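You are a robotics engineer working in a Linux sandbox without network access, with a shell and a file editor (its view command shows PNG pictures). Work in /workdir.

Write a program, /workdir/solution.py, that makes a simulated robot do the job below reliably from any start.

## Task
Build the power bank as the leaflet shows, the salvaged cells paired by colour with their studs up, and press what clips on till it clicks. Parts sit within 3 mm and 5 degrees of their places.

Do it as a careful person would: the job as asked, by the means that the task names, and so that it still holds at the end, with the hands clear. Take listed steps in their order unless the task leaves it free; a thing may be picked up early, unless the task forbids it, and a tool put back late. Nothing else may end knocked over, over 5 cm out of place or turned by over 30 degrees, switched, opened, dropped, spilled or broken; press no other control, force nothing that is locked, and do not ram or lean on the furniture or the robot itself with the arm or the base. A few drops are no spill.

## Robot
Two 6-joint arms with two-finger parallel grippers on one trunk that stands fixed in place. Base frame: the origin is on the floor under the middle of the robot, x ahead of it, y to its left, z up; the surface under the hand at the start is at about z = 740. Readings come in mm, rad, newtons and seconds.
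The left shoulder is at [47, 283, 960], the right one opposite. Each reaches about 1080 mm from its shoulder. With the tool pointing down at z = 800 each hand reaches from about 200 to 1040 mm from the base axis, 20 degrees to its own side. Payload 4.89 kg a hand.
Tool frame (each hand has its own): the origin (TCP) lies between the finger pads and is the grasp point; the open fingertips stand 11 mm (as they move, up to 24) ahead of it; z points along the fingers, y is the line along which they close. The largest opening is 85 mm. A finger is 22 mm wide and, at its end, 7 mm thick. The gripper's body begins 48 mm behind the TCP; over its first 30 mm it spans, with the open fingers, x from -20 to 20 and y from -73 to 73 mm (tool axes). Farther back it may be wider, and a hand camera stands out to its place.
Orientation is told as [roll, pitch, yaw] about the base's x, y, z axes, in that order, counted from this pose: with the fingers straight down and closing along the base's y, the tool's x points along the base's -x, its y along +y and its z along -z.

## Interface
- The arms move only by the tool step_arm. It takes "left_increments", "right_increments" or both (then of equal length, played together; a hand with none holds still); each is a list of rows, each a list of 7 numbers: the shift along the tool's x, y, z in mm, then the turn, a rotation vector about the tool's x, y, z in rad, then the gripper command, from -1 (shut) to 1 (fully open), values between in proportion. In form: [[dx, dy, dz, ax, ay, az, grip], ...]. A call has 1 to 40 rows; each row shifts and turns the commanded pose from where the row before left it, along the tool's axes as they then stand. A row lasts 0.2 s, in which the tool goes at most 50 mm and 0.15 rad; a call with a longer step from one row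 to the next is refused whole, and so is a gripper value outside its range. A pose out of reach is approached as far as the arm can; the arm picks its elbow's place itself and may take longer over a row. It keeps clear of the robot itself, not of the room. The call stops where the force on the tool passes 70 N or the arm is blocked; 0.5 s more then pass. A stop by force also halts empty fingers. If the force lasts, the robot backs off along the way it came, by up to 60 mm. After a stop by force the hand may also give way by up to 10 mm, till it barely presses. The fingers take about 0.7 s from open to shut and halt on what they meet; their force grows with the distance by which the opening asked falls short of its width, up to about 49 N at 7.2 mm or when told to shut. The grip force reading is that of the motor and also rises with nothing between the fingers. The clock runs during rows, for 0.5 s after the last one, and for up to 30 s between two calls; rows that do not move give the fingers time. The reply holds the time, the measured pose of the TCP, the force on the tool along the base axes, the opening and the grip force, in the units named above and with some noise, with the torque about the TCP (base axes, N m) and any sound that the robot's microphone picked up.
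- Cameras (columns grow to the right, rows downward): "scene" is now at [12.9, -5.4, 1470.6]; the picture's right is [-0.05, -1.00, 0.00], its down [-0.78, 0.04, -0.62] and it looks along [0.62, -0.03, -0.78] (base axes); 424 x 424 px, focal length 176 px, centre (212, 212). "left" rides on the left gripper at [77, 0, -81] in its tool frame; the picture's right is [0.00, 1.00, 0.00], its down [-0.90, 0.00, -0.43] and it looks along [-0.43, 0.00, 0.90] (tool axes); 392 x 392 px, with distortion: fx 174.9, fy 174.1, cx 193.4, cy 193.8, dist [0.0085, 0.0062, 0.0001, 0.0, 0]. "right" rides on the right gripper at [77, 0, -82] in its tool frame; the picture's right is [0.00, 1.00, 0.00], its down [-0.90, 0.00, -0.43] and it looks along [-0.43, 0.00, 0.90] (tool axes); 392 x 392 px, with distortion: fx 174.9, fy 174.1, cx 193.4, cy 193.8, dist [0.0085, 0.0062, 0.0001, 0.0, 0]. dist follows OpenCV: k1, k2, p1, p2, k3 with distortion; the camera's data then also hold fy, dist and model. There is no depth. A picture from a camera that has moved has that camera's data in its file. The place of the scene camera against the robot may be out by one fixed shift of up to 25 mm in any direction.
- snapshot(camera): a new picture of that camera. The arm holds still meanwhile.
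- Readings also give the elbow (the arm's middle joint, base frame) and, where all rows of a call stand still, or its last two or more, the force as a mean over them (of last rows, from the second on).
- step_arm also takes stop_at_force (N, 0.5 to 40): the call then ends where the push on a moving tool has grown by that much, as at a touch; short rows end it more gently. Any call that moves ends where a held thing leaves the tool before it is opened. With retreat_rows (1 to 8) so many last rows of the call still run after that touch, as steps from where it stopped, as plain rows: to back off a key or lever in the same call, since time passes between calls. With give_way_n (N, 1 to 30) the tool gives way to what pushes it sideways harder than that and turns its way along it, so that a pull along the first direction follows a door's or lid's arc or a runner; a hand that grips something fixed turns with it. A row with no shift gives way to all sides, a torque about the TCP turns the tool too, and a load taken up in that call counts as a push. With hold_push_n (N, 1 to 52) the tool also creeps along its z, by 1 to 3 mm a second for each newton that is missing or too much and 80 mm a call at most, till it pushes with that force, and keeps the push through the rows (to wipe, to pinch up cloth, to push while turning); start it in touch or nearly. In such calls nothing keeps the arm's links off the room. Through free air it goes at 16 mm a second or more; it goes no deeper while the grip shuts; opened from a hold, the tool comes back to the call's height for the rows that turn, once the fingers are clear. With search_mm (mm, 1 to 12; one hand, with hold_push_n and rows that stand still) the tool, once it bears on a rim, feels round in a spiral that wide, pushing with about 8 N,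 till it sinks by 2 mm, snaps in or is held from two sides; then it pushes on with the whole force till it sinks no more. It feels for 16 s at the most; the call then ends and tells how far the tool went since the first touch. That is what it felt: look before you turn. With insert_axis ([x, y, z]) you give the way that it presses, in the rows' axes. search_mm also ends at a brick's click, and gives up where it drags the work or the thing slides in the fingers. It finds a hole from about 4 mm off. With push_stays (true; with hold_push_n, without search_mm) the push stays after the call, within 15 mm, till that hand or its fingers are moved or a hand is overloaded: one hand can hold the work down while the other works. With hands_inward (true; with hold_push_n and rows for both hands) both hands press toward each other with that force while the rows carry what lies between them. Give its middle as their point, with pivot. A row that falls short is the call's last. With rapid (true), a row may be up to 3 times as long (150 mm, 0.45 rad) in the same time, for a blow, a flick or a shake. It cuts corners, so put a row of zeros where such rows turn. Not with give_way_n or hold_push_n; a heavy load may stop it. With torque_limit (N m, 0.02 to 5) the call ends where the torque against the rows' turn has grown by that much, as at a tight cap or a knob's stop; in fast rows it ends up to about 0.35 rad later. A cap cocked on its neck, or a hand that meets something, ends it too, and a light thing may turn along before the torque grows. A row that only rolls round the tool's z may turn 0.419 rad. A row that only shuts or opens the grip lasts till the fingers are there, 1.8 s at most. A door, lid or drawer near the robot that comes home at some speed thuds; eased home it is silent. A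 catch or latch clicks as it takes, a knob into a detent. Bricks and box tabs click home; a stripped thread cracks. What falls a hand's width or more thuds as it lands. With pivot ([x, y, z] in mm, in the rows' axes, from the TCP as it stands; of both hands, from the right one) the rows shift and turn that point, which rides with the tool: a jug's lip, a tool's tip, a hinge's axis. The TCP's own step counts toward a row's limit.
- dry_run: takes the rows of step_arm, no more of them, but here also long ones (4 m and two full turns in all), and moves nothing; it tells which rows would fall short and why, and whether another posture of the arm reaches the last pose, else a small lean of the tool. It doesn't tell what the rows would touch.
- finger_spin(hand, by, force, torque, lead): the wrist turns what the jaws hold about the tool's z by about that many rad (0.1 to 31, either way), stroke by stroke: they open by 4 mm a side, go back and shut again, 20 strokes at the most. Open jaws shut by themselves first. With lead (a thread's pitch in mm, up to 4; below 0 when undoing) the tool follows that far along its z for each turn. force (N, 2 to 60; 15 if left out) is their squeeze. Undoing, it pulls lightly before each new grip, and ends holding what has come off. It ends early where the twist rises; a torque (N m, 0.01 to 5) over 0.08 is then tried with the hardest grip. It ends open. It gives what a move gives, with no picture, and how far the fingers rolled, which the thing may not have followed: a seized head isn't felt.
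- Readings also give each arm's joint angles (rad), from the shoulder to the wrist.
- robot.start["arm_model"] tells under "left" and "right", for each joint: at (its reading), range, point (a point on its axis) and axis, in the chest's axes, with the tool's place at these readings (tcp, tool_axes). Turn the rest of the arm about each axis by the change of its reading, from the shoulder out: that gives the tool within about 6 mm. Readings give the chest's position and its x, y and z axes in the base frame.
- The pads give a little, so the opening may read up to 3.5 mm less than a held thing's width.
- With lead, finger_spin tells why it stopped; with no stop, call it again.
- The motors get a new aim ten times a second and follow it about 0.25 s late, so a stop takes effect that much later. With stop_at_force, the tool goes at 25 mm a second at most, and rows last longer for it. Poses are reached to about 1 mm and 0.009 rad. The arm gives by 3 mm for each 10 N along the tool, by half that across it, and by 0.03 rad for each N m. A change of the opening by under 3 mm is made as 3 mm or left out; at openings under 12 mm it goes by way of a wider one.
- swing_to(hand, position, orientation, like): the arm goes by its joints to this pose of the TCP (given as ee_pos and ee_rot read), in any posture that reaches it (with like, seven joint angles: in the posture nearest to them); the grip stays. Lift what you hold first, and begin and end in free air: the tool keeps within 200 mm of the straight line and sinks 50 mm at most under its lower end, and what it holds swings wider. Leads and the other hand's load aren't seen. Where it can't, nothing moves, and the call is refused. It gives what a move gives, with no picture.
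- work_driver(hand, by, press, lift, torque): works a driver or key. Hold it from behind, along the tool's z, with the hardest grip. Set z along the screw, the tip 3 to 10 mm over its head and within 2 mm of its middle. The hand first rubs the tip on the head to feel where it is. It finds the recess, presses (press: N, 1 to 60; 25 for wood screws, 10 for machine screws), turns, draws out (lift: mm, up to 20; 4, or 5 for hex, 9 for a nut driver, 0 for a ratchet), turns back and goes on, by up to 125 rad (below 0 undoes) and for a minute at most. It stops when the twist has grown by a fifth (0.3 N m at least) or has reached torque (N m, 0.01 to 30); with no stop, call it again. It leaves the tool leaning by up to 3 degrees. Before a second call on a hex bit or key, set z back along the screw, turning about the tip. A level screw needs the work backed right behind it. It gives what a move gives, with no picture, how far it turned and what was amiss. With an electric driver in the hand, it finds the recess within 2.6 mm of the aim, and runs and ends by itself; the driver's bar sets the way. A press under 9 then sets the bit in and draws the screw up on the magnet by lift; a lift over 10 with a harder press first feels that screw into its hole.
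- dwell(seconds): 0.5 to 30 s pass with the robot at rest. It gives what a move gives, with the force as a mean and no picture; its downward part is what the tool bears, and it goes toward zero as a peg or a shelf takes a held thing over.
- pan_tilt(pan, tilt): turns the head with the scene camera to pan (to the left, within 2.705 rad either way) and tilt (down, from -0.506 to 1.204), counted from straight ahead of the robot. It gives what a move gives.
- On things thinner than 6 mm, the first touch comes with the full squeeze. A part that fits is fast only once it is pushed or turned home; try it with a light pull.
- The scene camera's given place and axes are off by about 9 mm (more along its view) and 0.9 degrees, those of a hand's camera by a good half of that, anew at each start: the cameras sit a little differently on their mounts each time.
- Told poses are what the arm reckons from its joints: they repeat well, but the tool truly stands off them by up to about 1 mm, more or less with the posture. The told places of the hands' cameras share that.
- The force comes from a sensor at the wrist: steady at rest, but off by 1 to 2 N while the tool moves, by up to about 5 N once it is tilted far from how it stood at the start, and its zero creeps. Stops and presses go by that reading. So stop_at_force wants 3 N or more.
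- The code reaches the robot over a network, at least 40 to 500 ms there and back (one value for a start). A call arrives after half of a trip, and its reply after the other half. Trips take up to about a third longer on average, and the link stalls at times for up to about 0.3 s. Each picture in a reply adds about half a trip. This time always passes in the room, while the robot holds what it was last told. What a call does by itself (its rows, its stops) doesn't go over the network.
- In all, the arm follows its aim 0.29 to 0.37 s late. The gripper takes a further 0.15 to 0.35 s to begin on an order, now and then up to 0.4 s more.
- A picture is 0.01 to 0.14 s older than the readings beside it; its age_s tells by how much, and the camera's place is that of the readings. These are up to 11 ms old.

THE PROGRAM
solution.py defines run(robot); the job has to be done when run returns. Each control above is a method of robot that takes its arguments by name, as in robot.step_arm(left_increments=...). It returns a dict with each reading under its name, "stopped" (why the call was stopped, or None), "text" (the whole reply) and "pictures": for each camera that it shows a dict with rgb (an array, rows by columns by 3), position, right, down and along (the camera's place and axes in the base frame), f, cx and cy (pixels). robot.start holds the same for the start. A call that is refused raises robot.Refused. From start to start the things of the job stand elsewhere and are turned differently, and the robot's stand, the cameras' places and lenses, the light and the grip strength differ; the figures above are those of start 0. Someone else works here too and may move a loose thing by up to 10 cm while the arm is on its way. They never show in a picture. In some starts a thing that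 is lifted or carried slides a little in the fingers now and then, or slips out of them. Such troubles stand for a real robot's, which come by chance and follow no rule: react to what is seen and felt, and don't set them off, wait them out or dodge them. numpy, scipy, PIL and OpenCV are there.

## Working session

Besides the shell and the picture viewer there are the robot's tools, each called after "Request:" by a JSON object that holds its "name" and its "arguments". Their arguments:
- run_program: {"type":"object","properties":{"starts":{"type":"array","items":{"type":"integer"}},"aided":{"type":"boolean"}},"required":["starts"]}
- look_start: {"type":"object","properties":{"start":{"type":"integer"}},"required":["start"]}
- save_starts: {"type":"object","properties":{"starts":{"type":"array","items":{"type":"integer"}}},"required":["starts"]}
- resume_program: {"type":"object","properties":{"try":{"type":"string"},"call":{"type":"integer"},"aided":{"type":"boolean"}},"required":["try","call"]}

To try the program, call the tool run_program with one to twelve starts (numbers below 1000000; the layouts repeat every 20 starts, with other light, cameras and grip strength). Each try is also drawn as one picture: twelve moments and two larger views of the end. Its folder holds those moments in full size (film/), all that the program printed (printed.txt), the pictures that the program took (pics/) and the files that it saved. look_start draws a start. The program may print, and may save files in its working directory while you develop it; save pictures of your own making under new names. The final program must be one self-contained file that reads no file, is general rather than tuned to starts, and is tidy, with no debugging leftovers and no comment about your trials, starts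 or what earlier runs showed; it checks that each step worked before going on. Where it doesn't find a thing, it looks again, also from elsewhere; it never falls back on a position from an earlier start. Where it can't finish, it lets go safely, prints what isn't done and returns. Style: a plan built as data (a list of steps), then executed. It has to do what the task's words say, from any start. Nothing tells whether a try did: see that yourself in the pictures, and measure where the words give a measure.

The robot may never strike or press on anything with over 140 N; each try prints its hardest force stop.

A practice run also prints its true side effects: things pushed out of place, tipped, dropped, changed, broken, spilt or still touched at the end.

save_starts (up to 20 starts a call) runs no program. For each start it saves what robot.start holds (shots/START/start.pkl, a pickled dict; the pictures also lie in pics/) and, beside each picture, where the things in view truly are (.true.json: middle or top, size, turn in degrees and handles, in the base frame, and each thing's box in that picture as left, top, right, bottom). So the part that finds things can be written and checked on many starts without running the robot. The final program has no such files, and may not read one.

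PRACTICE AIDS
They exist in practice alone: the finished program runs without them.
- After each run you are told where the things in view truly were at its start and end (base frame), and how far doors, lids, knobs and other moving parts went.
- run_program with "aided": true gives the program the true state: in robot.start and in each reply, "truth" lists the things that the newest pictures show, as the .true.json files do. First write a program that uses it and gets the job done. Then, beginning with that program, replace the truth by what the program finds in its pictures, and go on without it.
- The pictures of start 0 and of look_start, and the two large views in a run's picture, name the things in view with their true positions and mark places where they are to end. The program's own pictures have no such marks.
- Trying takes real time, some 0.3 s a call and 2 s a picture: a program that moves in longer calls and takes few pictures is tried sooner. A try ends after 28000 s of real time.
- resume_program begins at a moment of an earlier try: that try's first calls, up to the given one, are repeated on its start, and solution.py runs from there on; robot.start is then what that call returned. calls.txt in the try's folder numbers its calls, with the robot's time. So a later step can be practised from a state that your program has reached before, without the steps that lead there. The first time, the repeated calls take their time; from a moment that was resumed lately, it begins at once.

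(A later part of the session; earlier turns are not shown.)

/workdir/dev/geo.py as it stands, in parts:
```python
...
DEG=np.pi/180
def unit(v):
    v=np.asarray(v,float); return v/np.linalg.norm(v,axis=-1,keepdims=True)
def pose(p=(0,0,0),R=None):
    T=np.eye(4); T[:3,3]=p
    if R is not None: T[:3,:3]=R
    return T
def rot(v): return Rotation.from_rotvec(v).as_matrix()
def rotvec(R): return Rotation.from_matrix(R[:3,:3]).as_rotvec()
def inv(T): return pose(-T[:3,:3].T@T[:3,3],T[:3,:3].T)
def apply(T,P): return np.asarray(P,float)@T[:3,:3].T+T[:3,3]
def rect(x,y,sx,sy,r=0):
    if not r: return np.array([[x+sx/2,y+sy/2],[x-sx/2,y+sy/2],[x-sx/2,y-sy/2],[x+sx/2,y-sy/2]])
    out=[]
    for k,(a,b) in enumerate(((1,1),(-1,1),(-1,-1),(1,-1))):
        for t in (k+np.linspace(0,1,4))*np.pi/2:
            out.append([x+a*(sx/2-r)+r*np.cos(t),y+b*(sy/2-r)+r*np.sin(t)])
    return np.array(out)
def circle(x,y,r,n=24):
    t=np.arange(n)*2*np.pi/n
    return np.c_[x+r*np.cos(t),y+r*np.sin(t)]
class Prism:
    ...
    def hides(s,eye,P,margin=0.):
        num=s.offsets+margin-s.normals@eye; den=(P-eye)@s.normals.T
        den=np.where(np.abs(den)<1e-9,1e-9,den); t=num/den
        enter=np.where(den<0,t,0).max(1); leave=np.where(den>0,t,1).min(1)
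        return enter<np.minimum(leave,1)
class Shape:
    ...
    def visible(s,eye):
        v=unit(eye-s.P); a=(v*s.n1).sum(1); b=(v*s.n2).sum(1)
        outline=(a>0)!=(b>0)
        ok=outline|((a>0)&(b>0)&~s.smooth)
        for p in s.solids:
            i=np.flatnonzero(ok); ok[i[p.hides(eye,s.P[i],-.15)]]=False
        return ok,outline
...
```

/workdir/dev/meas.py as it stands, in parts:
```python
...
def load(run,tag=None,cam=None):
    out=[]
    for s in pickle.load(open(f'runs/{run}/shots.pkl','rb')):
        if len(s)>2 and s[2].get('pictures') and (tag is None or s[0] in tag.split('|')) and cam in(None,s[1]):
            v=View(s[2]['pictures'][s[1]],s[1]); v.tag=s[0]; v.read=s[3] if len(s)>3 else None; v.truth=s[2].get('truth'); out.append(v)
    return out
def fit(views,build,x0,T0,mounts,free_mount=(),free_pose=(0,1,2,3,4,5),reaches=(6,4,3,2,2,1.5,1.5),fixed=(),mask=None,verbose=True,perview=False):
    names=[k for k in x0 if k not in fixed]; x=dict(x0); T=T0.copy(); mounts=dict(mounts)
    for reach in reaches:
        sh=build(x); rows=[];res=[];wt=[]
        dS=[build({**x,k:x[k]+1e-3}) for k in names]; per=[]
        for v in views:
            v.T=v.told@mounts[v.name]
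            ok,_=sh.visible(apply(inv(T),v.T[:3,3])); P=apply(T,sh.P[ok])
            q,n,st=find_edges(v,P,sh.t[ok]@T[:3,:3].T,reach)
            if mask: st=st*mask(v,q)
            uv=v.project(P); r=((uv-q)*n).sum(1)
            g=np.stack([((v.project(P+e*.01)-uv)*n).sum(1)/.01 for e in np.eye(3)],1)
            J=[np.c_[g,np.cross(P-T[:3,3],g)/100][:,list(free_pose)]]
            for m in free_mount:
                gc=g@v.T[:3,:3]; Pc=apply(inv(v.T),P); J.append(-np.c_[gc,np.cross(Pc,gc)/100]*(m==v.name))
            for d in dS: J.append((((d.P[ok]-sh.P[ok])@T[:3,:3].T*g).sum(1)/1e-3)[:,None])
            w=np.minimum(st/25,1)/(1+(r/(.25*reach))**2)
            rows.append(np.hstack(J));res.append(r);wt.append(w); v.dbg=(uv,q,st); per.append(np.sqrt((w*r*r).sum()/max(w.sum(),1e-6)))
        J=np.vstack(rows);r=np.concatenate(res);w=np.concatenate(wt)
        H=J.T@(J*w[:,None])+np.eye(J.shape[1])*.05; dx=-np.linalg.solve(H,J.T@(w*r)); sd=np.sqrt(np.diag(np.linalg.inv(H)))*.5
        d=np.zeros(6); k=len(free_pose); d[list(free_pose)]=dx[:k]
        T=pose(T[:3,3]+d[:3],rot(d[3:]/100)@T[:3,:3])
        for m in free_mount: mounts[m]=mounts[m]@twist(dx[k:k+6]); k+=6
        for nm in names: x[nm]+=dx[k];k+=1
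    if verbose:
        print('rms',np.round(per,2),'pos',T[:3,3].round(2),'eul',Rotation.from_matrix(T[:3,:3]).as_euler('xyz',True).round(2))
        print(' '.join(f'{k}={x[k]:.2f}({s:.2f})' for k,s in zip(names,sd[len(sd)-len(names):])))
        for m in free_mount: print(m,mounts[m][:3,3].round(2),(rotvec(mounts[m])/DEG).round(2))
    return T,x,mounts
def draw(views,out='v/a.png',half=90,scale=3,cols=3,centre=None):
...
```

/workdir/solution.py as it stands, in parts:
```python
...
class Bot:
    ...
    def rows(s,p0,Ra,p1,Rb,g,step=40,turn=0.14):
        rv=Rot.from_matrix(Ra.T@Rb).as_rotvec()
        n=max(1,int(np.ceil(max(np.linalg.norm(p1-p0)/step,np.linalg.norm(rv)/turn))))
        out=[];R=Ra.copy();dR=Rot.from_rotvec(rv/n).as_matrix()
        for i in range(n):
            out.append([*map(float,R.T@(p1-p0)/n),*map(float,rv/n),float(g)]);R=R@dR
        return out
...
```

View /workdir/v/a.png

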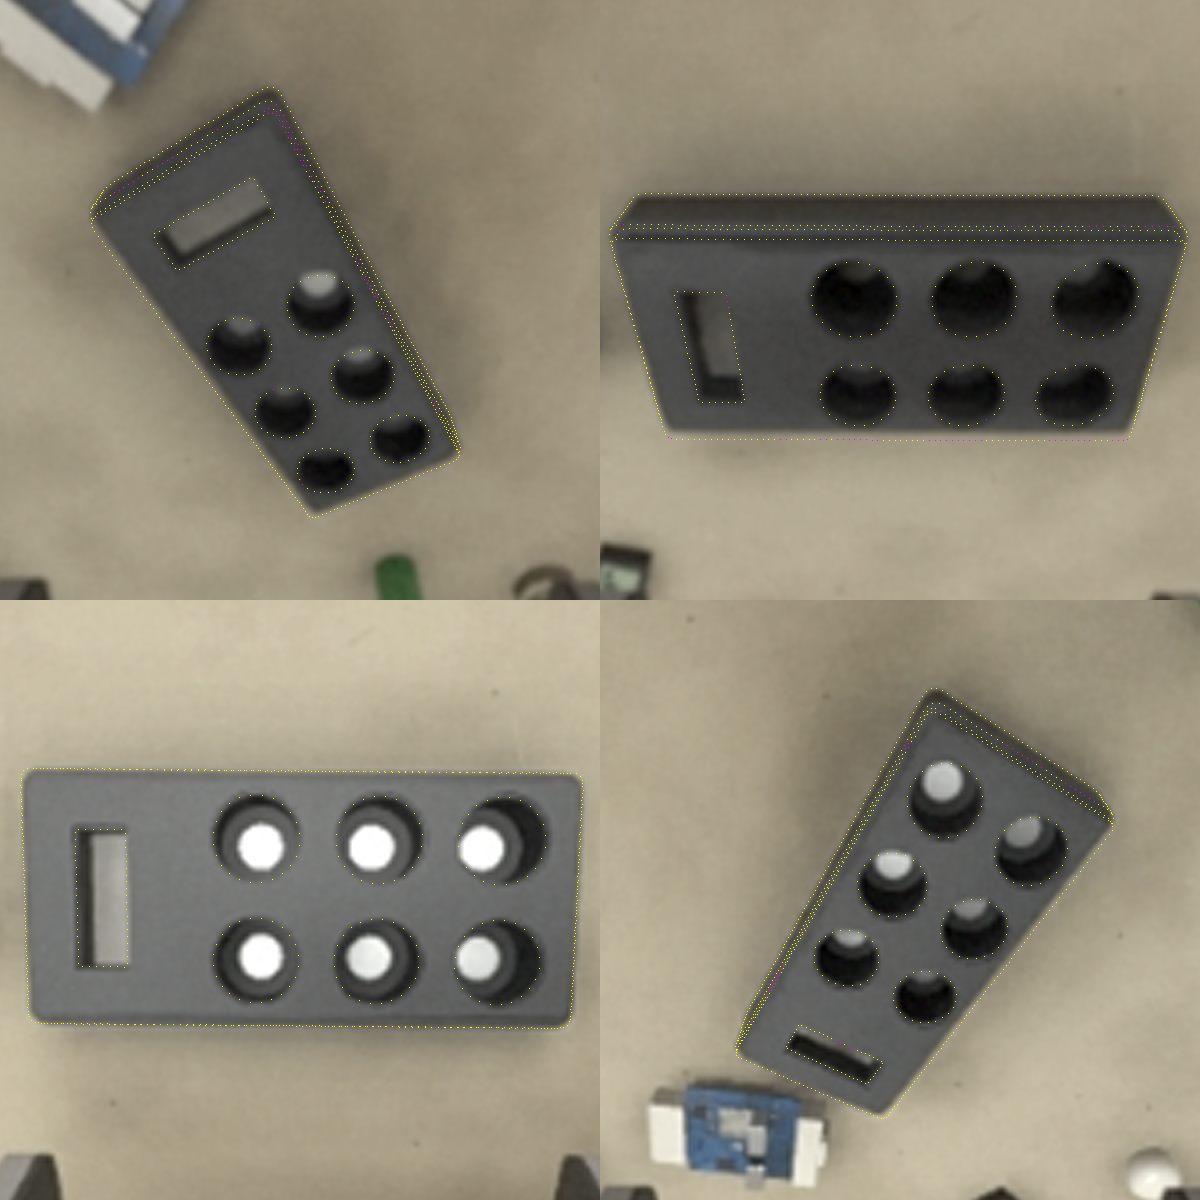

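```bash
cd /workdir; cat > dev/m1.py <<'E'
from meas import *
np.set_printoptions(suppress=True)
def base(x):
    P=[Prism(rect(0,0,x['L'],x['W'],3),0,x['h']),Prism(rect(0,0,x['L2'],x['W2'],2),x['h'],x['H'])]
    for i in range(3):
        for s in(-1,1): P.append(Prism(circle(x['x0']+i*x['p'],s*x['q'],x['r']),x['H'],x['H']))
    P.append(Prism(rect(x['sx'],0,x['sw'],x['sl']),x['H'],x['H']))
    return Shape(P)
x0=dict(L=126,W=58,h=18,L2=120,W2=52,H=22,x0=-44,p=27,q=13.5,r=9.6,sx=44,sw=11,sl=31)
V=load('006_start0','base|fingers')+load('005_start0','base|power board|display|lens'); T0=pose([649,0,746],rot([0,0,-np.pi/2]))
M=pickle.load(open('dev/M0.pkl','rb'))
vs=[v for v in V if v.tag!='fingers']
T,x,M=fit(vs,base,x0,T0,M,['left','right'],fixed=['H'],mask=nofingers,free_pose=(0,1,5),reaches=(2,2,1.5,1.5,1.5))
T,x,M=fit(vs,base,x,T,M,['left','right'],fixed=['H'],mask=nofingers,reaches=(1.5,1.5,1.5))
pickle.dump(M,open('dev/M0.pkl','wb'))
draw([vs[i] for i in (3,4,22,24)],half=50,scale=6,cols=2,centre=[649,-45,760])
E
python3 dev/m1.py
```

```text
rms [0.35 0.41 0.38 0.34 0.35 0.37 0.3  0.36 0.39 0.34 0.3  0.32 0.32 0.32
 0.3  0.39 0.32 0.3  0.25 0.4  0.35 0.25 0.32 0.36 0.44 0.45 0.  ] pos [648.8    0.05 746.  ] eul [  0.     0.   -89.95]
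L=125.47(0.04) W=57.77(0.02) h=16.46(0.05) L2=121.01(0.04) W2=53.67(0.04) x0=-43.74(0.03) p=26.83(0.02) q=13.38(0.02) r=9.58(0.01) sx=43.94(0.02) sw=11.44(0.04) sl=30.94(0.08)
left [-2.09 -6.91 -4.29] [-0.6   0.08 -0.26]
right [-0.88 -4.24 -6.02] [-0.6   0.2  -0.37]
rms [0.31 0.38 0.32 0.44 0.32 0.33 0.28 0.44 0.37 0.32 0.28 0.28 0.38 0.36
 0.29 0.34 0.36 0.28 0.24 0.36 0.3  0.3  0.31 0.33 0.33 0.41 0.  ] pos [648.74   0.05 745.35] eul [ -0.22  -0.03 -90.03]
L=125.15(0.04) W=57.54(0.03) h=17.36(0.06) L2=121.28(0.04) W2=54.96(0.03) x0=-43.79(0.03) p=26.86(0.02) q=13.40(0.02) r=9.58(0.01) sx=43.99(0.03) sw=11.39(0.04) sl=31.01(0.08)
left [-2.09 -6.95 -3.93] [-0.59  0.09 -0.14]
right [-0.56 -3.91 -5.66] [-0.46  0.1  -0.31]
```

View /workdir/v/a.png

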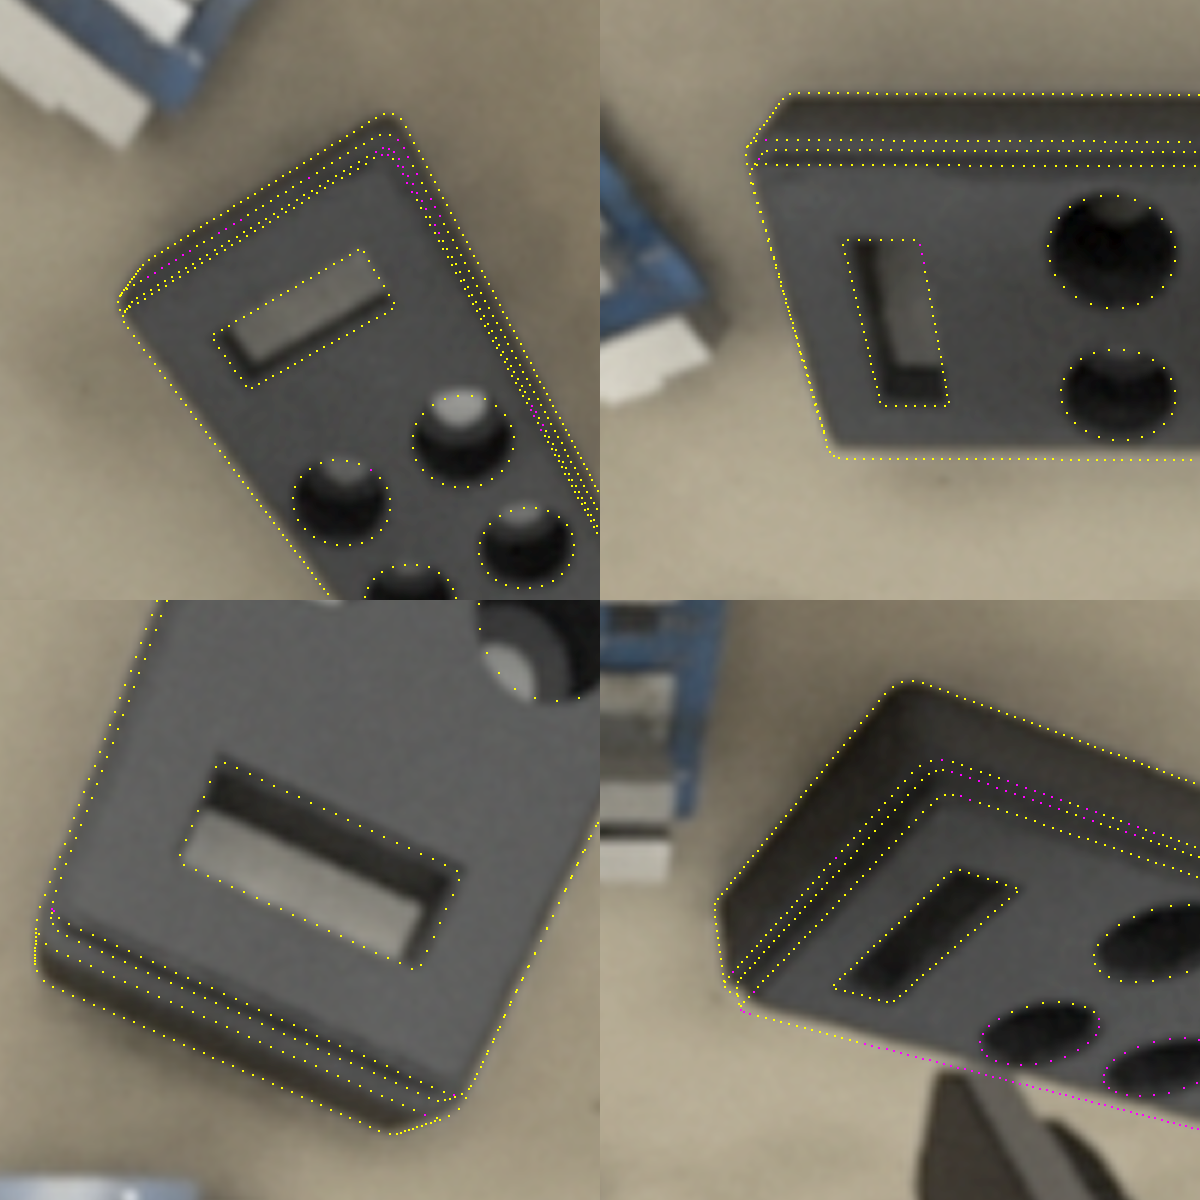

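```bash
cd /workdir; python3 - <<'E'
import re
s=open('dev/meas.py').read()
s=s.replace("ok,_=sh.visible(apply(inv(T),v.T[:3,3])); P=","ok,ol=sh.visible(apply(inv(T),v.T[:3,3]))\n            if sil: ok=ok&silhouette(sh,T,v,ok,ol,sil)\n            P=").replace("perview=False):","sil=None):")
s+='''
def silhouette(sh,T,v,ok,ol,keep):
    eye=apply(inv(T),v.T[:3,3]); out=unit(np.cross(sh.t,sh.P-eye)); out*=np.sign((out*(sh.n1+sh.n2)).sum(1))[:,None]
    Q=sh.P+out*.3; Q=eye+(Q-eye)*3
    free=ol.copy()
    for p in sh.solids: free&=~p.hides(eye,Q)
    return free|np.array([p.flat for p in sh.prisms])[sh.owner]
'''
open('dev/meas.py','w').write(s)
s=open('dev/m1.py').read()
s=s[:s.index('T,x,M=fit')]+'''
for h,w in((12,52),(14,52),(16,53)):
    T,x,M1=fit(vs,base,{**x0,'h':h,'W2':w,'L2':w+68},T0,M,['left','right'],fixed=['H'],mask=nofingers,free_pose=(0,1,5),reaches=(3,2,2,1.5,1.5,1.5),sil=True)
T,x,M=fit(vs,base,x,T,M1,['left','right'],fixed=['H'],mask=nofingers,reaches=(1.5,1.5,1.5),sil=True)
pickle.dump(M,open('dev/M0.pkl','wb'))
'''
open('dev/m1.py','w').write(s)
E
python3 dev/m1.py
```

```text
rms [0.32 0.29 0.26 0.3  0.3  0.24 0.22 0.33 0.28 0.23 0.18 0.21 0.29 0.23
 0.21 0.34 0.24 0.17 0.18 0.31 0.2  0.21 0.27 0.26 0.35 0.32 0.  ] pos [648.79   0.07 746.  ] eul [  0.     0.   -89.96]
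L=125.51(0.04) W=57.72(0.03) h=16.60(0.07) L2=121.05(0.05) W2=51.05(0.13) x0=-43.76(0.03) p=26.86(0.02) q=13.39(0.02) r=9.59(0.01) sx=44.00(0.03) sw=11.44(0.04) sl=30.87(0.08)
left [-2.06 -6.63 -4.32] [-0.51  0.08 -0.21]
right [-0.81 -3.75 -6.21] [-0.44  0.18 -0.35]
rms [0.32 0.29 0.27 0.3  0.29 0.24 0.21 0.33 0.28 0.23 0.18 0.21 0.29 0.24
 0.21 0.33 0.24 0.17 0.18 0.31 0.19 0.21 0.26 0.25 0.35 0.32 0.  ] pos [648.79   0.07 746.  ] eul [  0.     0.   -89.96]
L=125.51(0.04) W=57.72(0.03) h=16.59(0.07) L2=121.04(0.05) W2=50.85(0.13) x0=-43.75(0.03) p=26.86(0.02) q=13.39(0.02) r=9.59(0.01) sx=44.00(0.03) sw=11.45(0.04) sl=30.86(0.08)
left [-2.06 -6.64 -4.3 ] [-0.51  0.08 -0.21]
right [-0.82 -3.76 -6.21] [-0.44  0.18 -0.35]
rms [0.32 0.29 0.27 0.3  0.28 0.24 0.22 0.33 0.28 0.23 0.18 0.21 0.29 0.25
 0.21 0.33 0.24 0.17 0.18 0.31 0.19 0.21 0.26 0.25 0.35 0.33 0.  ] pos [648.79   0.07 746.  ] eul [  0.     0.   -89.96]
L=125.51(0.04) W=57.72(0.03) h=16.59(0.07) L2=121.04(0.05) W2=50.72(0.13) x0=-43.75(0.03) p=26.86(0.02) q=13.39(0.02) r=9.59(0.01) sx=44.00(0.03) sw=11.45(0.04) sl=30.88(0.08)
left [-2.06 -6.66 -4.3 ] [-0.52  0.08 -0.21]
right [-0.82 -3.76 -6.21] [-0.44  0.18 -0.35]
rms [0.3  0.28 0.25 0.29 0.23 0.23 0.21 0.3  0.28 0.25 0.18 0.22 0.27 0.28
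 0.22 0.3  0.22 0.17 0.18 0.3  0.2  0.17 0.26 0.23 0.28 0.31 0.  ] pos [648.78   0.08 745.21] eul [ -0.08  -0.12 -89.97]
L=125.23(0.05) W=57.54(0.03) h=17.27(0.08) L2=121.26(0.05) W2=51.42(0.14) x0=-43.77(0.03) p=26.88(0.02) q=13.40(0.02) r=9.58(0.01) sx=44.06(0.03) sw=11.39(0.04) sl=30.97(0.08)
left [-2.02 -6.79 -3.79] [-0.52  0.07 -0.22]
right [-0.71 -3.83 -5.67] [-0.43  0.15 -0.36]
```

```bash
cd /workdir
python3 - <<'E'
import pickle,numpy as np
for s in range(20):
    d=pickle.load(open(f'/workdir/shots/{s}/start.pkl','rb'))
    print(s,d['chest position'],d['left_ee_pos'],d['left_ee_rot'],d['right_ee_pos'],d['right_ee_rot'],d['pictures']['left']['f'],d['pictures']['scene']['f']) if s<6 or d['chest position']!=[0,0,960] else 0
E
cat > dev/lib1.py <<'E'
import pickle
LOG=open('log.txt','w')
def log(*a): print(*[np.round(x,2).tolist() if isinstance(x,(np.ndarray,float,list)) else x for x in a],file=LOG,flush=True)
DOWN=np.diag([-1.,1.,-1.])
def rpy(r,p,y): return Rotation.from_euler('xyz',[r,p,y],degrees=True).as_matrix()@DOWN
def tip(w): return 24.1-57+np.sqrt(57**2-(w/2-6)**2)
SH=[]
class Hand:
    def __init__(s,robot,side):
        s.r=robot;s.side=side;s.take(robot.start);s.cmd=s.T.copy();s.open=85
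    def take(s,r):
        s.last=r;h=s.side
        s.T=pose(r[h+'_ee_pos'],Rotation.from_euler('xyz',r[h+'_ee_rot']).as_matrix()@DOWN); s.w=r[h+'_gripper_width'];s.F=r[h+'_force']
    def say(s,tag):
        r=s.last; extra=[l for l in r['text'].split('\n') if not l.startswith(('left','right','chest','head','time'))]
        log(tag,s.T[:3,3],(rotvec(s.T[:3,:3]@DOWN)/DEG),'F',s.F,'w',s.w,'ff',r[s.side+'_finger_force'],'t',r['time'],extra)
    def call(s,rows,**k):
        s.take(s.r.step_arm(**{s.side+'_increments':rows},**k))
    def move(s,T,w=None,step=40,turn=.14,**k):
        if w is not None:s.open=w
        g=s.open/42.5-1; d=T[:3,3]-s.cmd[:3,3]; rv=rotvec(inv(s.cmd)@T)
        n=max(1,int(np.ceil(max(np.linalg.norm(d)/step,np.linalg.norm(rv)/turn)))); R=s.cmd[:3,:3];rows=[]
        for i in range(n):
            rows.append([*map(float,R.T@d/n),*map(float,rv/n),g]);R=R@rot(rv/n)
        for i in range(0,n,40):
            s.call(rows[i:i+40],**k)
            if s.last['stopped']:break
        s.cmd=T.copy()
        if s.last['stopped'] or np.linalg.norm(s.T[:3,3]-T[:3,3])>2.5:
            if not k: s.say('SHORT of %s'%T[:3,3].round(0))
            s.cmd=pose(s.T[:3,3],T[:3,:3] if k else s.T[:3,:3])
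    def to(s,p,R=None,**k): s.move(pose(p,s.cmd[:3,:3] if R is None else R),**k)
    def by(s,d,**k): s.to(s.cmd[:3,3]+d,**k)
    def grip(s,w):
        s.open=w; s.call([[0,0,0,0,0,0,w/42.5-1]]*2)
    def push(s,f,n=5,**k):
        s.call([[0,0,0,0,0,0,s.open/42.5-1]]*n,hold_push_n=f,**k); s.cmd=pose(s.T[:3,3],s.cmd[:3,:3])
    def snap(s,tag=''):
        r=s.r.snapshot(camera=s.side); SH.append((tag,s.side,r,s.last)); pickle.dump(SH,open('shots.pkl','wb'))
        s.truth=r.get('truth'); return r
    def look(s,target,dist,R,tag='',off=-20):
        c=np.array(target)-R@(np.array([-.431,0,.902])*dist+np.array([-.902,0,-.431])*off)
        s.to(c-R@[77,0,-81.5],R); return s.snap(tag)
def tell(h,*names):
    for t in h.truth:
        if any(n in t['name'] for n in names): log('  truth',t['name'],t['centre'],t['yaw'],t['tilt'],t['foot_top_z'])
E
cat > dev/e1.py <<'E'
def run(robot):
    L=Hand(robot,'left');R=Hand(robot,'right')
    R.to([500,-400,1050])
    cells=[(577,244,90),(669,119,0),(600,283,90),(559,160,90),(672,259,90),(630,192,0)]
    for k,(x,y,yaw) in enumerate(cells):
        yaw=[135-180,0,-45,0,0,0][k]
        L.to([x,y,870],rpy(0,0,yaw),w=36); L.by([0,0,811+24-12-870]); L.grip(0); L.say('grip')
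        L.by([0,0,90]); L.say('lift')
        wx,wy=648.8+(13.5,-13.5)[k%2],44-27*(k//2)
        L.to([wx,wy,900],rpy(0,0,0)); L.to([wx,wy,823+22+4]); L.say('hover'); L.snap('cell%d'%k); tell(L,'cell') if k==0 else 0
        if k==0:
            for dx,dy in((3,0),(2,0),(1.5,0),(1,0),(0,2),(0,1),(0,-2),(0,-1),(0,0)):
                L.to([wx+dx,wy+dy,849]); L.by([0,0,-11],step=2,stop_at_force=8); L.say('probe %s %s'%(dx,dy)); L.to([L.cmd[0,3],L.cmd[1,3],849])
            L.by([0,0,-30],step=2,stop_at_force=8); L.say('down')
            L.push(25); L.say('push')
        elif k==2:
            L.to([wx+2,wy+2,849]); L.by([0,0,-11],step=2,stop_at_force=5); L.say('rim')
            L.push(12,search_mm=4); L.say('search')
        else:
            L.by([0,0,-9],step=2,stop_at_force=6); L.say('in')
            if L.last['stopped']: L.push(8,search_mm=4); L.say('search')
        L.grip(26); L.say('open'); L.by([0,0,40]); L.snap('after%d'%k); 
        L.to([wx,wy,900])
    L.look([649,0,800],170,rpy(0,15,0),'cells'); tell(L,'cell','base')
    for k in range(6):
        wx,wy=648.8+(13.5,-13.5)[k%2],44-27*(k//2)
        L.to([wx,wy,852],rpy(0,0,0),w=0); L.by([0,0,-25],step=2,stop_at_force=5); L.say('top'); L.push(30); L.say('pressed'); L.to([wx,wy,852])
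    L.look([649,0,800],170,rpy(0,15,0),'cells'); tell(L,'cell','base')
E
cat dev/geo.py dev/lib1.py dev/e1.py > solution.py
```

```text
0 [0.0, 0.0, 960.0] [506.0, 241.4, 1048.4] [0.0, 0.0, -0.002] [594.6, -140.6, 1026.8] [0.0, 0.0, 0.0] 174.9 176.1
1 [-0.0, -0.0, 960.1] [600.9, 378.9, 1047.3] [0.0, 0.0, 0.0] [542.8, -139.2, 1036.7] [0.002, 0.0, 0.002] 174.9 162.2
2 [0.0, -0.1, 960.2] [533.2, 172.3, 1027.2] [0.0, 0.0, 0.0] [538.5, -346.4, 1014.5] [0.0, 0.0, 0.0] 174.9 189.7
3 [0.1, 0.1, 959.9] [545.9, 277.6, 1044.4] [-0.002, -0.001, 0.004] [636.0, -346.5, 1074.2] [0.002, -0.002, 0.0] 174.9 189.1
4 [0.1, -0.0, 959.9] [569.8, 342.6, 1081.8] [0.0, 0.0, 0.0] [622.4, -206.0, 1001.2] [0.0, 0.0, 0.0] 174.9 188.7
5 [0.0, 0.0, 959.9] [636.4, 242.4, 1001.6] [0.0, 0.0, 0.002] [662.8, -287.1, 1067.3] [0.0, 0.0, 0.001] 174.9 160.4
6 [0.2, 0.0, 959.9] [510.3, 232.4, 1065.6] [0.0, -0.002, 0.0] [556.8, -247.2, 988.9] [0.0, -0.002, -0.002] 174.9 185.4
7 [0.2, -0.0, 959.8] [635.1, 468.4, 1027.7] [0.0, 0.0, 0.0] [542.7, -140.1, 1077.8] [-0.002, 0.002, -0.002] 174.9 172.7
8 [-0.0, 0.1, 959.8] [624.5, 327.9, 1034.2] [0.0, 0.0, 0.0] [677.0, -234.1, 1022.9] [0.0, 0.0, 0.0] 174.9 188.3
9 [0.0, -0.1, 959.9] [587.6, 264.0, 1045.4] [0.0, -0.002, 0.0] [629.2, -176.9, 1066.2] [0.0, 0.0, 0.0] 174.9 160.1
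10 [-0.1, -0.1, 960.2] [566.8, 415.8, 1077.7] [0.0, 0.0, 0.0] [557.0, -63.6, 1043.4] [0.0, 0.0, 0.0] 174.9 191.3
12 [0.1, -0.1, 960.0] [626.7, 377.6, 1085.8] [0.0, 0.0, 0.002] [647.8, -231.9, 1009.8] [0.0, 0.0, 0.0] 174.9 201.6
13 [0.0, 0.1, 960.1] [657.2, 297.1, 1013.7] [0.0, 0.0, 0.0] [541.1, -145.3, 1094.4] [0.0, 0.0, 0.0] 174.9 165.4
14 [0.1, -0.1, 960.3] [603.2, 386.6, 1056.9] [0.0, -0.002, 0.0] [551.0, -101.8, 991.2] [0.0, 0.002, 0.0] 174.9 205.2
16 [0.1, -0.1, 960.0] [651.1, 279.7, 1040.8] [0.0, 0.0, 0.0] [614.7, -255.7, 1020.2] [0.0, 0.0, 0.0] 174.9 171.1
17 [0.1, -0.1, 959.9] [600.3, 348.0, 1091.9] [0.0, -0.002, 0.002] [540.0, -149.9, 1070.9] [0.002, 0.0, 0.0] 174.9 186.8
18 [0.1, -0.0, 959.9] [571.0, 287.0, 1057.1] [0.0, 0.0, 0.0] [541.6, -144.2, 1004.8] [0.0, 0.0, 0.0] 174.9 202.7
19 [-0.2, 0.0, 959.8] [564.6, 323.7, 1004.4] [0.0, 0.0, 0.002] [538.6, -154.7, 1064.7] [0.004, -0.002, 0.0] 174.9 194.0
```

Request:
{"name": "run_program", "arguments": {"starts": [0], "aided": true}}

```text
start 0: the program crashed; ended at 18 s after 10 calls; force stops 0; side effects: bank cell0 is still touched; picture: runs/007_start0/film.png
truly, at the start (base frame, mm): green round cell middle [577.0, 244.0, 778.0], turned -47.0 degrees; green round cell middle [669.0, 119.0, 778.0], turned -23.0 degrees; pink round cell middle [600.0, 283.0, 778.0], turned -109.0 degrees; pink round cell middle [559.0, 160.0, 778.0], turned -90.0 degrees; blue round cell middle [672.0, 259.0, 778.0], turned -100.0 degrees; blue round cell middle [630.0, 192.0, 778.0], turned 39.0 degrees; white contact plate middle [764.0, 276.0, 751.0], turned -118.0 degrees; blue power board middle [640.0, -108.0, 755.0], turned -158.0 degrees; red fuse link middle [423.0, 119.0, 744.0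], turned -153.0 degrees; orange power bank cover middle [666.0, -279.0, 775.0], turned -14.0 degrees; charge display middle [760.0, -99.0, 750.0], turned -19.0 degrees; green power button middle [768.0, 192.0, 751.0], turned 176.0 degrees; white torch lens middle [791.0, -45.0, 753.0], turned -24.0 degrees; black carrying handle middle [552.0, -186.0, 752.0], turned 27.0 degrees; power bank base middle [649.0, 0.0, 757.0], turned -90.0 degrees; beige work board middle [759.0, 0.0, 747.0], turned -90.0 degrees
truly, at the end (base frame, mm): green round cell middle [666.0, 44.0, 800.0], turned -2.0 degrees; green round cell middle [669.0, 119.0, 778.0], turned -23.0 degrees; pink round cell middle [600.0, 283.0, 778.0], turned -109.0 degrees; pink round cell middle [559.0, 160.0, 778.0], turned -90.0 degrees; blue round cell middle [672.0, 259.0, 778.0], turned -100.0 degrees; blue round cell middle [630.0, 192.0, 778.0], turned 39.0 degrees; white contact plate middle [764.0, 276.0, 751.0], turned -118.0 degrees; blue power board middle [640.0, -108.0, 755.0], turned -158.0 degrees; orange power bank cover middle [666.0, -279.0, 775.0], turned -14.0 degrees; charge display middle [760.0, -99.0, 750.0], turned -19.0 degrees; green power button middle [768.0, 192.0, 751.0], turned 176.0 degrees; white torch lens middle [791.0, -45.0, 753.0], turned -24.0 degrees; black carrying handle middle [552.0, -186.0, 752.0], turned 27.0 degrees; power bank base middle [649.0, 0.0, 757.0], turned -90.0 degrees; beige work board middle [759.0, 0.0, 747.0], turned -90.0 degrees; leaflet middle [918.0, 0.0, 879.0], turned -90.0 degrees
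Traceback (most recent call last):
  File "solution.py", line 142, in run
    L.to([wx+dx,wy+dy,849]); L.by([0,0,-11],step=2,stop_at_force=8); L.say('probe %s %s'%(dx,dy)); L.to([L.cmd[0,3],L.cmd[1,3],849])
                                                                     ~~~~~^^^^^^^^^^^^^^^^^^^^^^^
  File "solution.py", line 99, in say
    log(tag,s.T[:3,3],(rotvec(s.T[:3,:3]@DOWN)/DEG),'F',s.F,'w',s.w,'ff',r[s.side+'_finger_force'],'t',r['time'],extra)
    ~~~^^^^^^^^^^^^^^^^^^^^^^^^^^^^^^^^^^^^^^^^^^^^^^^^^^^^^^^^^^^^^^^^^^^^^^^^^^^^^^^^^^^^^^^^^^^^^^^^^^^^^^^^^^^^^^^^
  File "solution.py", line 86, in log
    def log(*a): print(*[np.round(x,2).tolist() if isinstance(x,(np.ndarray,float,list)) else x for x in a],file=LOG,flush=True)
                         ~~~~~~~~^^^^^
numpy._core._exceptions._UFuncNoLoopError: ufunc 'multiply' did not contain a loop with signature matching types (dtype('<U160'), dtype('float64')) -> None
```

```bash
cd /workdir; cat $(ls -d runs/* | tail -1)/log.txt | sed 's/the commanded pose now lies.*//; s/the force on the tool changed by as much as was asked//' | cut -c1-330
```

```text
grip [577.0, 244.1, 823.0] [0.02, 0.05, -44.92] F [-0.2, -0.1, 0.5] w 18.4 ff 49.2 t 8.2 []
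lift [577.3, 244.2, 913.2] [0.07, 0.16, -44.92] F [0.1, -0.3, -0.8] w 18.4 ff 48.3 t 9.9 []
hover [662.8, 43.8, 849.1] [-0.11, -0.23, -0.11] F [-0.1, 0.3, -0.2] w 18.4 ff 49.3 t 13.6 []
  truth green round cell [663.0, 44.0, 804.0] -2.0 1 [772.0, 837.0]
  truth green round cell [669.0, 119.0, 778.0] -23.0 0 [746.0, 811.0]
  truth pink round cell [600.0, 283.0, 778.0] -109.0 0 [746.0, 811.0]
  truth pink round cell [559.0, 160.0, 778.0] -90.0 0 [746.0, 811.0]
  truth blue round cell [672.0, 259.0, 778.0] -100.0 0 [746.0, 811.0]
  truth blue round cell [630.0, 192.0, 778.0] 39.0 0 [746.0, 811.0]
```

```bash
cd /workdir; sed -i "s/,r\['time'\],extra)/,r['time'],' | '.join(extra))/" dev/lib1.py; cat dev/geo.py dev/lib1.py dev/e1.py > solution.py
cat > lg <<'E'
#!/bin/bash
cat $(ls -d /workdir/runs/* | tail -${1:-1} | head -1)/log.txt | sed 's/the commanded pose now lies[^|]*//; s/the force on the tool changed by as much as was asked//; s/stopped in row/STOP/; s/ (left hand)//;s/ (right hand)//' | cut -c1-${2:-330}
E
chmod +x lg
```

```text
(no output)
```

Request:
{"name": "run_program", "arguments": {"starts": [0], "aided": true}}

```text
start 0: the program ran to its end; ended at 218 s after 131 calls; force stops 0; side effects: none; picture: runs/008_start0/film.png
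truly, at the start (base frame, mm): green round cell middle [577.0, 244.0, 778.0], turned -47.0 degrees; green round cell middle [669.0, 119.0, 778.0], turned -23.0 degrees; pink round cell middle [600.0, 283.0, 778.0], turned -109.0 degrees; pink round cell middle [559.0, 160.0, 778.0], turned -90.0 degrees; blue round cell middle [672.0, 259.0, 778.0], turned -100.0 degrees; blue round cell middle [630.0, 192.0, 778.0], turned 39.0 degrees; white contact plate middle [764.0, 276.0, 751.0], turned -118.0 degrees; blue power board middle [640.0, -108.0, 755.0], turned -158.0 degrees; red fuse link middle [423.0, 119.0, 744.0], turned -153.0 degrees; orange power bank cover middle [666.0, -279.0, 775.0], turned -14.0 degrees; charge display middle [760.0, -99.0, 750.0], turned -19.0 degrees; green power button middle [768.0, 192.0, 751.0], turned 176.0 degrees; white torch lens middle [791.0, -45.0, 753.0], turned -24.0 degrees; black carrying handle middle [552.0, -186.0, 752.0], turned 27.0 degrees; power bank base middle [649.0, 0.0, 757.0], turned -90.0 degrees; beige work board middle [759.0, 0.0, 747.0], turned -90.0 degrees
truly, at the end (base frame, mm): green round cell middle [665.0, 44.0, 781.0], turned -2.0 degrees; green round cell middle [638.0, 43.0, 781.0], turned -27.0 degrees; pink round cell middle [666.0, 17.0, 781.0], turned -64.0 degrees; pink round cell middle [639.0, 16.0, 781.0], turned -91.0 degrees; blue round cell middle [666.0, -10.0, 781.0], turned -99.0 degrees; blue round cell middle [639.0, -11.0, 781.0], turned 46.0 degrees; white contact plate middle [764.0, 276.0, 751.0], turned -118.0 degrees; blue power board middle [640.0, -108.0, 755.0], turned -158.0 degrees; orange power bank cover middle [666.0, -279.0, 775.0], turned -14.0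 degrees; charge display middle [760.0, -99.0, 750.0], turned -19.0 degrees; green power button middle [768.0, 192.0, 751.0], turned 176.0 degrees; white torch lens middle [791.0, -45.0, 753.0], turned -24.0 degrees; black carrying handle middle [552.0, -186.0, 752.0], turned 27.0 degrees; power bank base middle [653.0, 0.0, 757.0], turned -89.0 degrees; beige work board middle [759.0, 0.0, 747.0], turned -90.0 degrees; leaflet middle [918.0, 0.0, 879.0], turned -90.0 degrees
```

```bash
cd /workdir; ./lg | tail -n +10 | grep -v -E '^(grip|lift)'
```

```text
probe 3 0 [665.8, 43.5, 845.1] [-0.17, 0.11, 0.0] F [-0.1, -0.2, 1.0] w 18.4 ff 48.6 t 17.4 STOP 6: ; 
probe 2 0 [663.9, 44.7, 838.6] [-0.17, 0.17, 0.0] F [0.4, -0.1, -0.2] w 18.4 ff 48.3 t 22.1 
probe 1.5 0 [663.5, 44.8, 837.9] [-0.17, 0.17, 0.0] F [-0.2, 0.1, -0.1] w 18.4 ff 49.3 t 26.9 
probe 1 0 [663.2, 44.9, 838.1] [-0.17, 0.17, 0.0] F [-0.1, -0.5, -0.2] w 18.4 ff 49.0 t 31.7 
probe 0 2 [661.8, 46.8, 838.2] [0.0, -0.06, 0.0] F [0.0, -0.2, 0.1] w 18.4 ff 49.1 t 36.5 
probe 0 1 [661.6, 45.6, 839.0] [0.0, -0.06, 0.0] F [0.3, 0.1, -0.2] w 18.4 ff 48.9 t 41.2 
probe 0 -2 [662.0, 42.7, 845.1] [0.0, -0.17, 0.0] F [0.2, 0.2, 0.8] w 18.4 ff 48.3 t 45.9 STOP 6: ; 
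probe 0 -1 [662.3, 42.5, 845.0] [0.0, -0.17, 0.0] F [0.5, -0.1, 0.9] w 18.4 ff 48.6 t 50.6 STOP 6: ; 
probe 0 0 [662.0, 44.3, 838.0] [0.0, -0.06, 0.0] F [-0.1, 0.2, -0.6] w 18.4 ff 48.9 t 55.3 
down [662.1, 44.5, 826.2] [0.0, -0.17, 0.0] F [0.1, -0.2, 1.0] w 18.4 ff 48.7 t 60.5 STOP 15: ; 
push [663.4, 44.3, 825.2] [0.11, -0.63, 0.0] F [-2.4, 1.9, 23.4] w 18.4 ff 48.5 t 62.6 
open [663.3, 44.3, 825.3] [0.11, -0.63, 0.0] F [0.3, 0.0, -0.4] w 26.8 ff 0.1 t 65.3 
SHORT of [663.  44. 865.] [662.0, 44.5, 853.7] [0.11, -0.11, 0.0] F [-0.3, 0.0, -0.5] w 26.8 ff 0.1 t 66.5 
hover [635.4, 43.6, 849.6] [0.0, -0.11, 0.0] F [0.0, -0.2, -0.3] w 18.4 ff 49.2 t 78.5 
in [635.3, 43.7, 840.7] [0.11, 0.0, 0.0] F [0.1, 0.4, -0.3] w 18.4 ff 48.8 t 81.0 
open [635.3, 43.9, 840.6] [-0.11, 0.0, 0.0] F [0.0, 0.1, 0.0] w 26.0 ff 0.1 t 82.9 
hover [663.0, 16.8, 849.2] [-0.29, -0.11, -0.17] F [0.2, 0.2, -0.5] w 18.0 ff 49.3 t 97.5 
rim [665.0, 18.8, 844.4] [-0.29, -0.11, -0.17] F [0.0, -0.1, 0.5] w 18.0 ff 48.8 t 101.1 STOP 5: ; 
search [663.7, 16.8, 830.8] [1.2, 0.52, 0.28] F [-0.1, -0.1, 1.0] w 18.0 ff 48.5 t 107.3 the left tool went since the first touch: [-1.4, -1.9, -13.7] | STOP 5: it sank and bears again, or is held from two sides; the commanded pose is now the measured one
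open [663.7, 17.1, 831.0] [1.2, 0.52, 0.28] F [-0.2, 0.0, 0.0] w 26.0 ff 0.1 t 109.2 
SHORT of [559. 160. 870.] [558.6, 158.8, 873.1] [1.03, 0.4, 0.28] F [-0.2, 0.0, -0.7] w 36.0 ff 0.0 t 114.2 
hover [635.2, 16.8, 849.0] [-0.06, 0.06, -0.11] F [0.0, 0.4, -0.8] w 18.4 ff 49.3 t 122.9 
in [635.2, 17.3, 839.9] [0.11, 0.11, -0.11] F [0.3, 1.3, -0.1] w 18.4 ff 48.8 t 125.5 
open [635.2, 17.4, 839.9] [0.0, 0.11, -0.11] F [0.4, 0.3, 0.0] w 26.0 ff 0.0 t 127.4 
hover [661.7, -9.8, 848.5] [0.0, 0.11, -0.11] F [-0.2, -0.3, -0.5] w 18.0 ff 48.7 t 142.1 
in [662.0, -9.2, 840.0] [0.11, 0.11, -0.11] F [0.7, 0.7, -0.3] w 18.0 ff 48.6 t 144.7 
open [662.0, -9.2, 840.0] [0.11, 0.11, -0.11] F [-0.1, -0.2, 0.1] w 26.0 ff 0.1 t 146.6 
hover [635.0, -9.7, 848.5] [0.11, -0.0, -0.11] F [0.2, 0.0, -0.9] w 18.4 ff 48.9 t 160.8 
in [634.8, -9.8, 839.5] [0.11, -0.0, -0.11] F [0.5, 0.1, -0.7] w 18.4 ff 49.2 t 163.4 
open [634.8, -9.8, 839.5] [0.11, -0.0, -0.11] F [0.4, 0.3, -0.2] w 26.8 ff 0.0 t 165.2 
  truth green round cell [663.0, 45.0, 781.0] -2.0 0 [749.0, 814.0]
  truth green round cell [636.0, 44.0, 781.0] -27.0 0 [749.0, 814.0]
  truth pink round cell [664.0, 18.0, 781.0] -63.0 0 [749.0, 814.0]
  truth pink round cell [636.0, 18.0, 781.0] -91.0 0 [749.0, 814.0]
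  truth blue round cell [664.0, -9.0, 781.0] -98.0 0 [749.0, 814.0]
  truth blue round cell [637.0, -9.0, 781.0] 46.0 0 [749.0, 814.0]
  truth power bank base [650.0, 1.0, 757.0] -89.0 0 [746.0, 768.0]
top [662.2, 44.7, 837.9] [0.0, 0.17, -0.17] F [0.0, 0.2, 0.7] w 0.0 ff 39.1 t 174.8 STOP 10: ; 
pressed [663.2, 44.0, 837.1] [-0.12, -0.29, -0.23] F [-4.1, 3.5, 30.8] w 0.0 ff 38.4 t 176.9 
SHORT of [662.  44. 852.] [661.5, 44.1, 838.0] [0.0, 0.17, -0.17] F [0.8, 0.0, 1.6] w 0.0 ff 39.2 t 178.2 
top [635.1, 43.8, 837.6] [-0.11, -0.17, 0.4] F [-0.3, 0.3, 1.2] w 0.0 ff 39.2 t 182.4 STOP 11: ; 
pressed [635.6, 43.7, 837.2] [-0.11, -0.63, 0.29] F [-4.9, 2.9, 29.5] w 0.0 ff 38.9 t 184.5 
SHORT of [635.  44. 852.] [635.0, 44.6, 838.1] [-0.11, -0.23, 0.4] F [0.1, -0.3, 1.1] w 0.0 ff 39.3 t 185.7 
top [662.1, 16.9, 838.1] [0.11, 0.23, -0.17] F [-0.1, 0.2, 1.0] w 0.0 ff 38.9 t 190.2 STOP 11: ; 
pressed [663.5, 16.1, 837.5] [-0.17, -0.4, -0.23] F [-3.7, 1.5, 29.3] w 0.0 ff 38.6 t 192.3 
SHORT of [662.  17. 852.] [660.7, 17.3, 837.9] [0.29, -0.0, -0.23] F [0.8, -0.1, 2.8] w 0.0 ff 38.3 t 193.6 
top [634.9, 17.4, 837.9] [-0.17, 0.0, -0.23] F [-0.3, 0.3, 0.9] w 0.0 ff 38.8 t 197.8 STOP 10: ; 
pressed [636.6, 16.7, 837.3] [-0.4, -0.51, -0.23] F [-4.1, 1.8, 30.5] w 0.0 ff 39.0 t 199.8 
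SHORT of [635.  17. 852.] [634.5, 17.9, 838.2] [-0.4, 0.0, -0.17] F [0.0, -0.4, 0.9] w 0.0 ff 38.6 t 201.1 
top [662.1, -10.0, 838.0] [0.23, 0.0, 0.29] F [-0.2, 0.5, 0.9] w 0.0 ff 38.8 t 205.5 STOP 11: ; 
pressed [662.7, -10.4, 837.3] [0.0, -0.63, 0.29] F [-4.1, 2.0, 29.3] w 0.0 ff 38.6 t 207.6 
SHORT of [662. -10. 852.] [661.9, -9.7, 838.0] [0.12, -0.23, 0.29] F [0.2, -0.1, 2.4] w 0.0 ff 38.4 t 208.8 
top [634.9, -9.7, 838.1] [0.12, 0.4, -0.17] F [-0.3, 0.1, 1.0] w 0.0 ff 40.0 t 213.0 STOP 10: ; 
pressed [635.9, -10.7, 837.4] [-0.0, -0.17, -0.23] F [-4.7, 3.5, 30.3] w 0.0 ff 38.4 t 215.0 
SHORT of [635. -10. 852.] [634.1, -9.6, 837.9] [0.0, 0.17, -0.23] F [0.2, 0.0, 1.1] w 0.0 ff 39.3 t 216.3 
  truth green round cell [665.0, 44.0, 781.0] -2.0 0 [749.0, 814.0]
  truth green round cell [638.0, 43.0, 781.0] -27.0 0 [749.0, 814.0]
  truth pink round cell [666.0, 17.0, 781.0] -64.0 0 [749.0, 814.0]
  truth pink round cell [639.0, 16.0, 781.0] -91.0 0 [749.0, 814.0]
  truth blue round cell [666.0, -10.0, 781.0] -99.0 0 [749.0, 814.0]
  truth blue round cell [639.0, -11.0, 781.0] 46.0 0 [749.0, 814.0]
  truth power bank base [653.0, 0.0, 757.0] -89.0 0 [746.0, 768.0]
```

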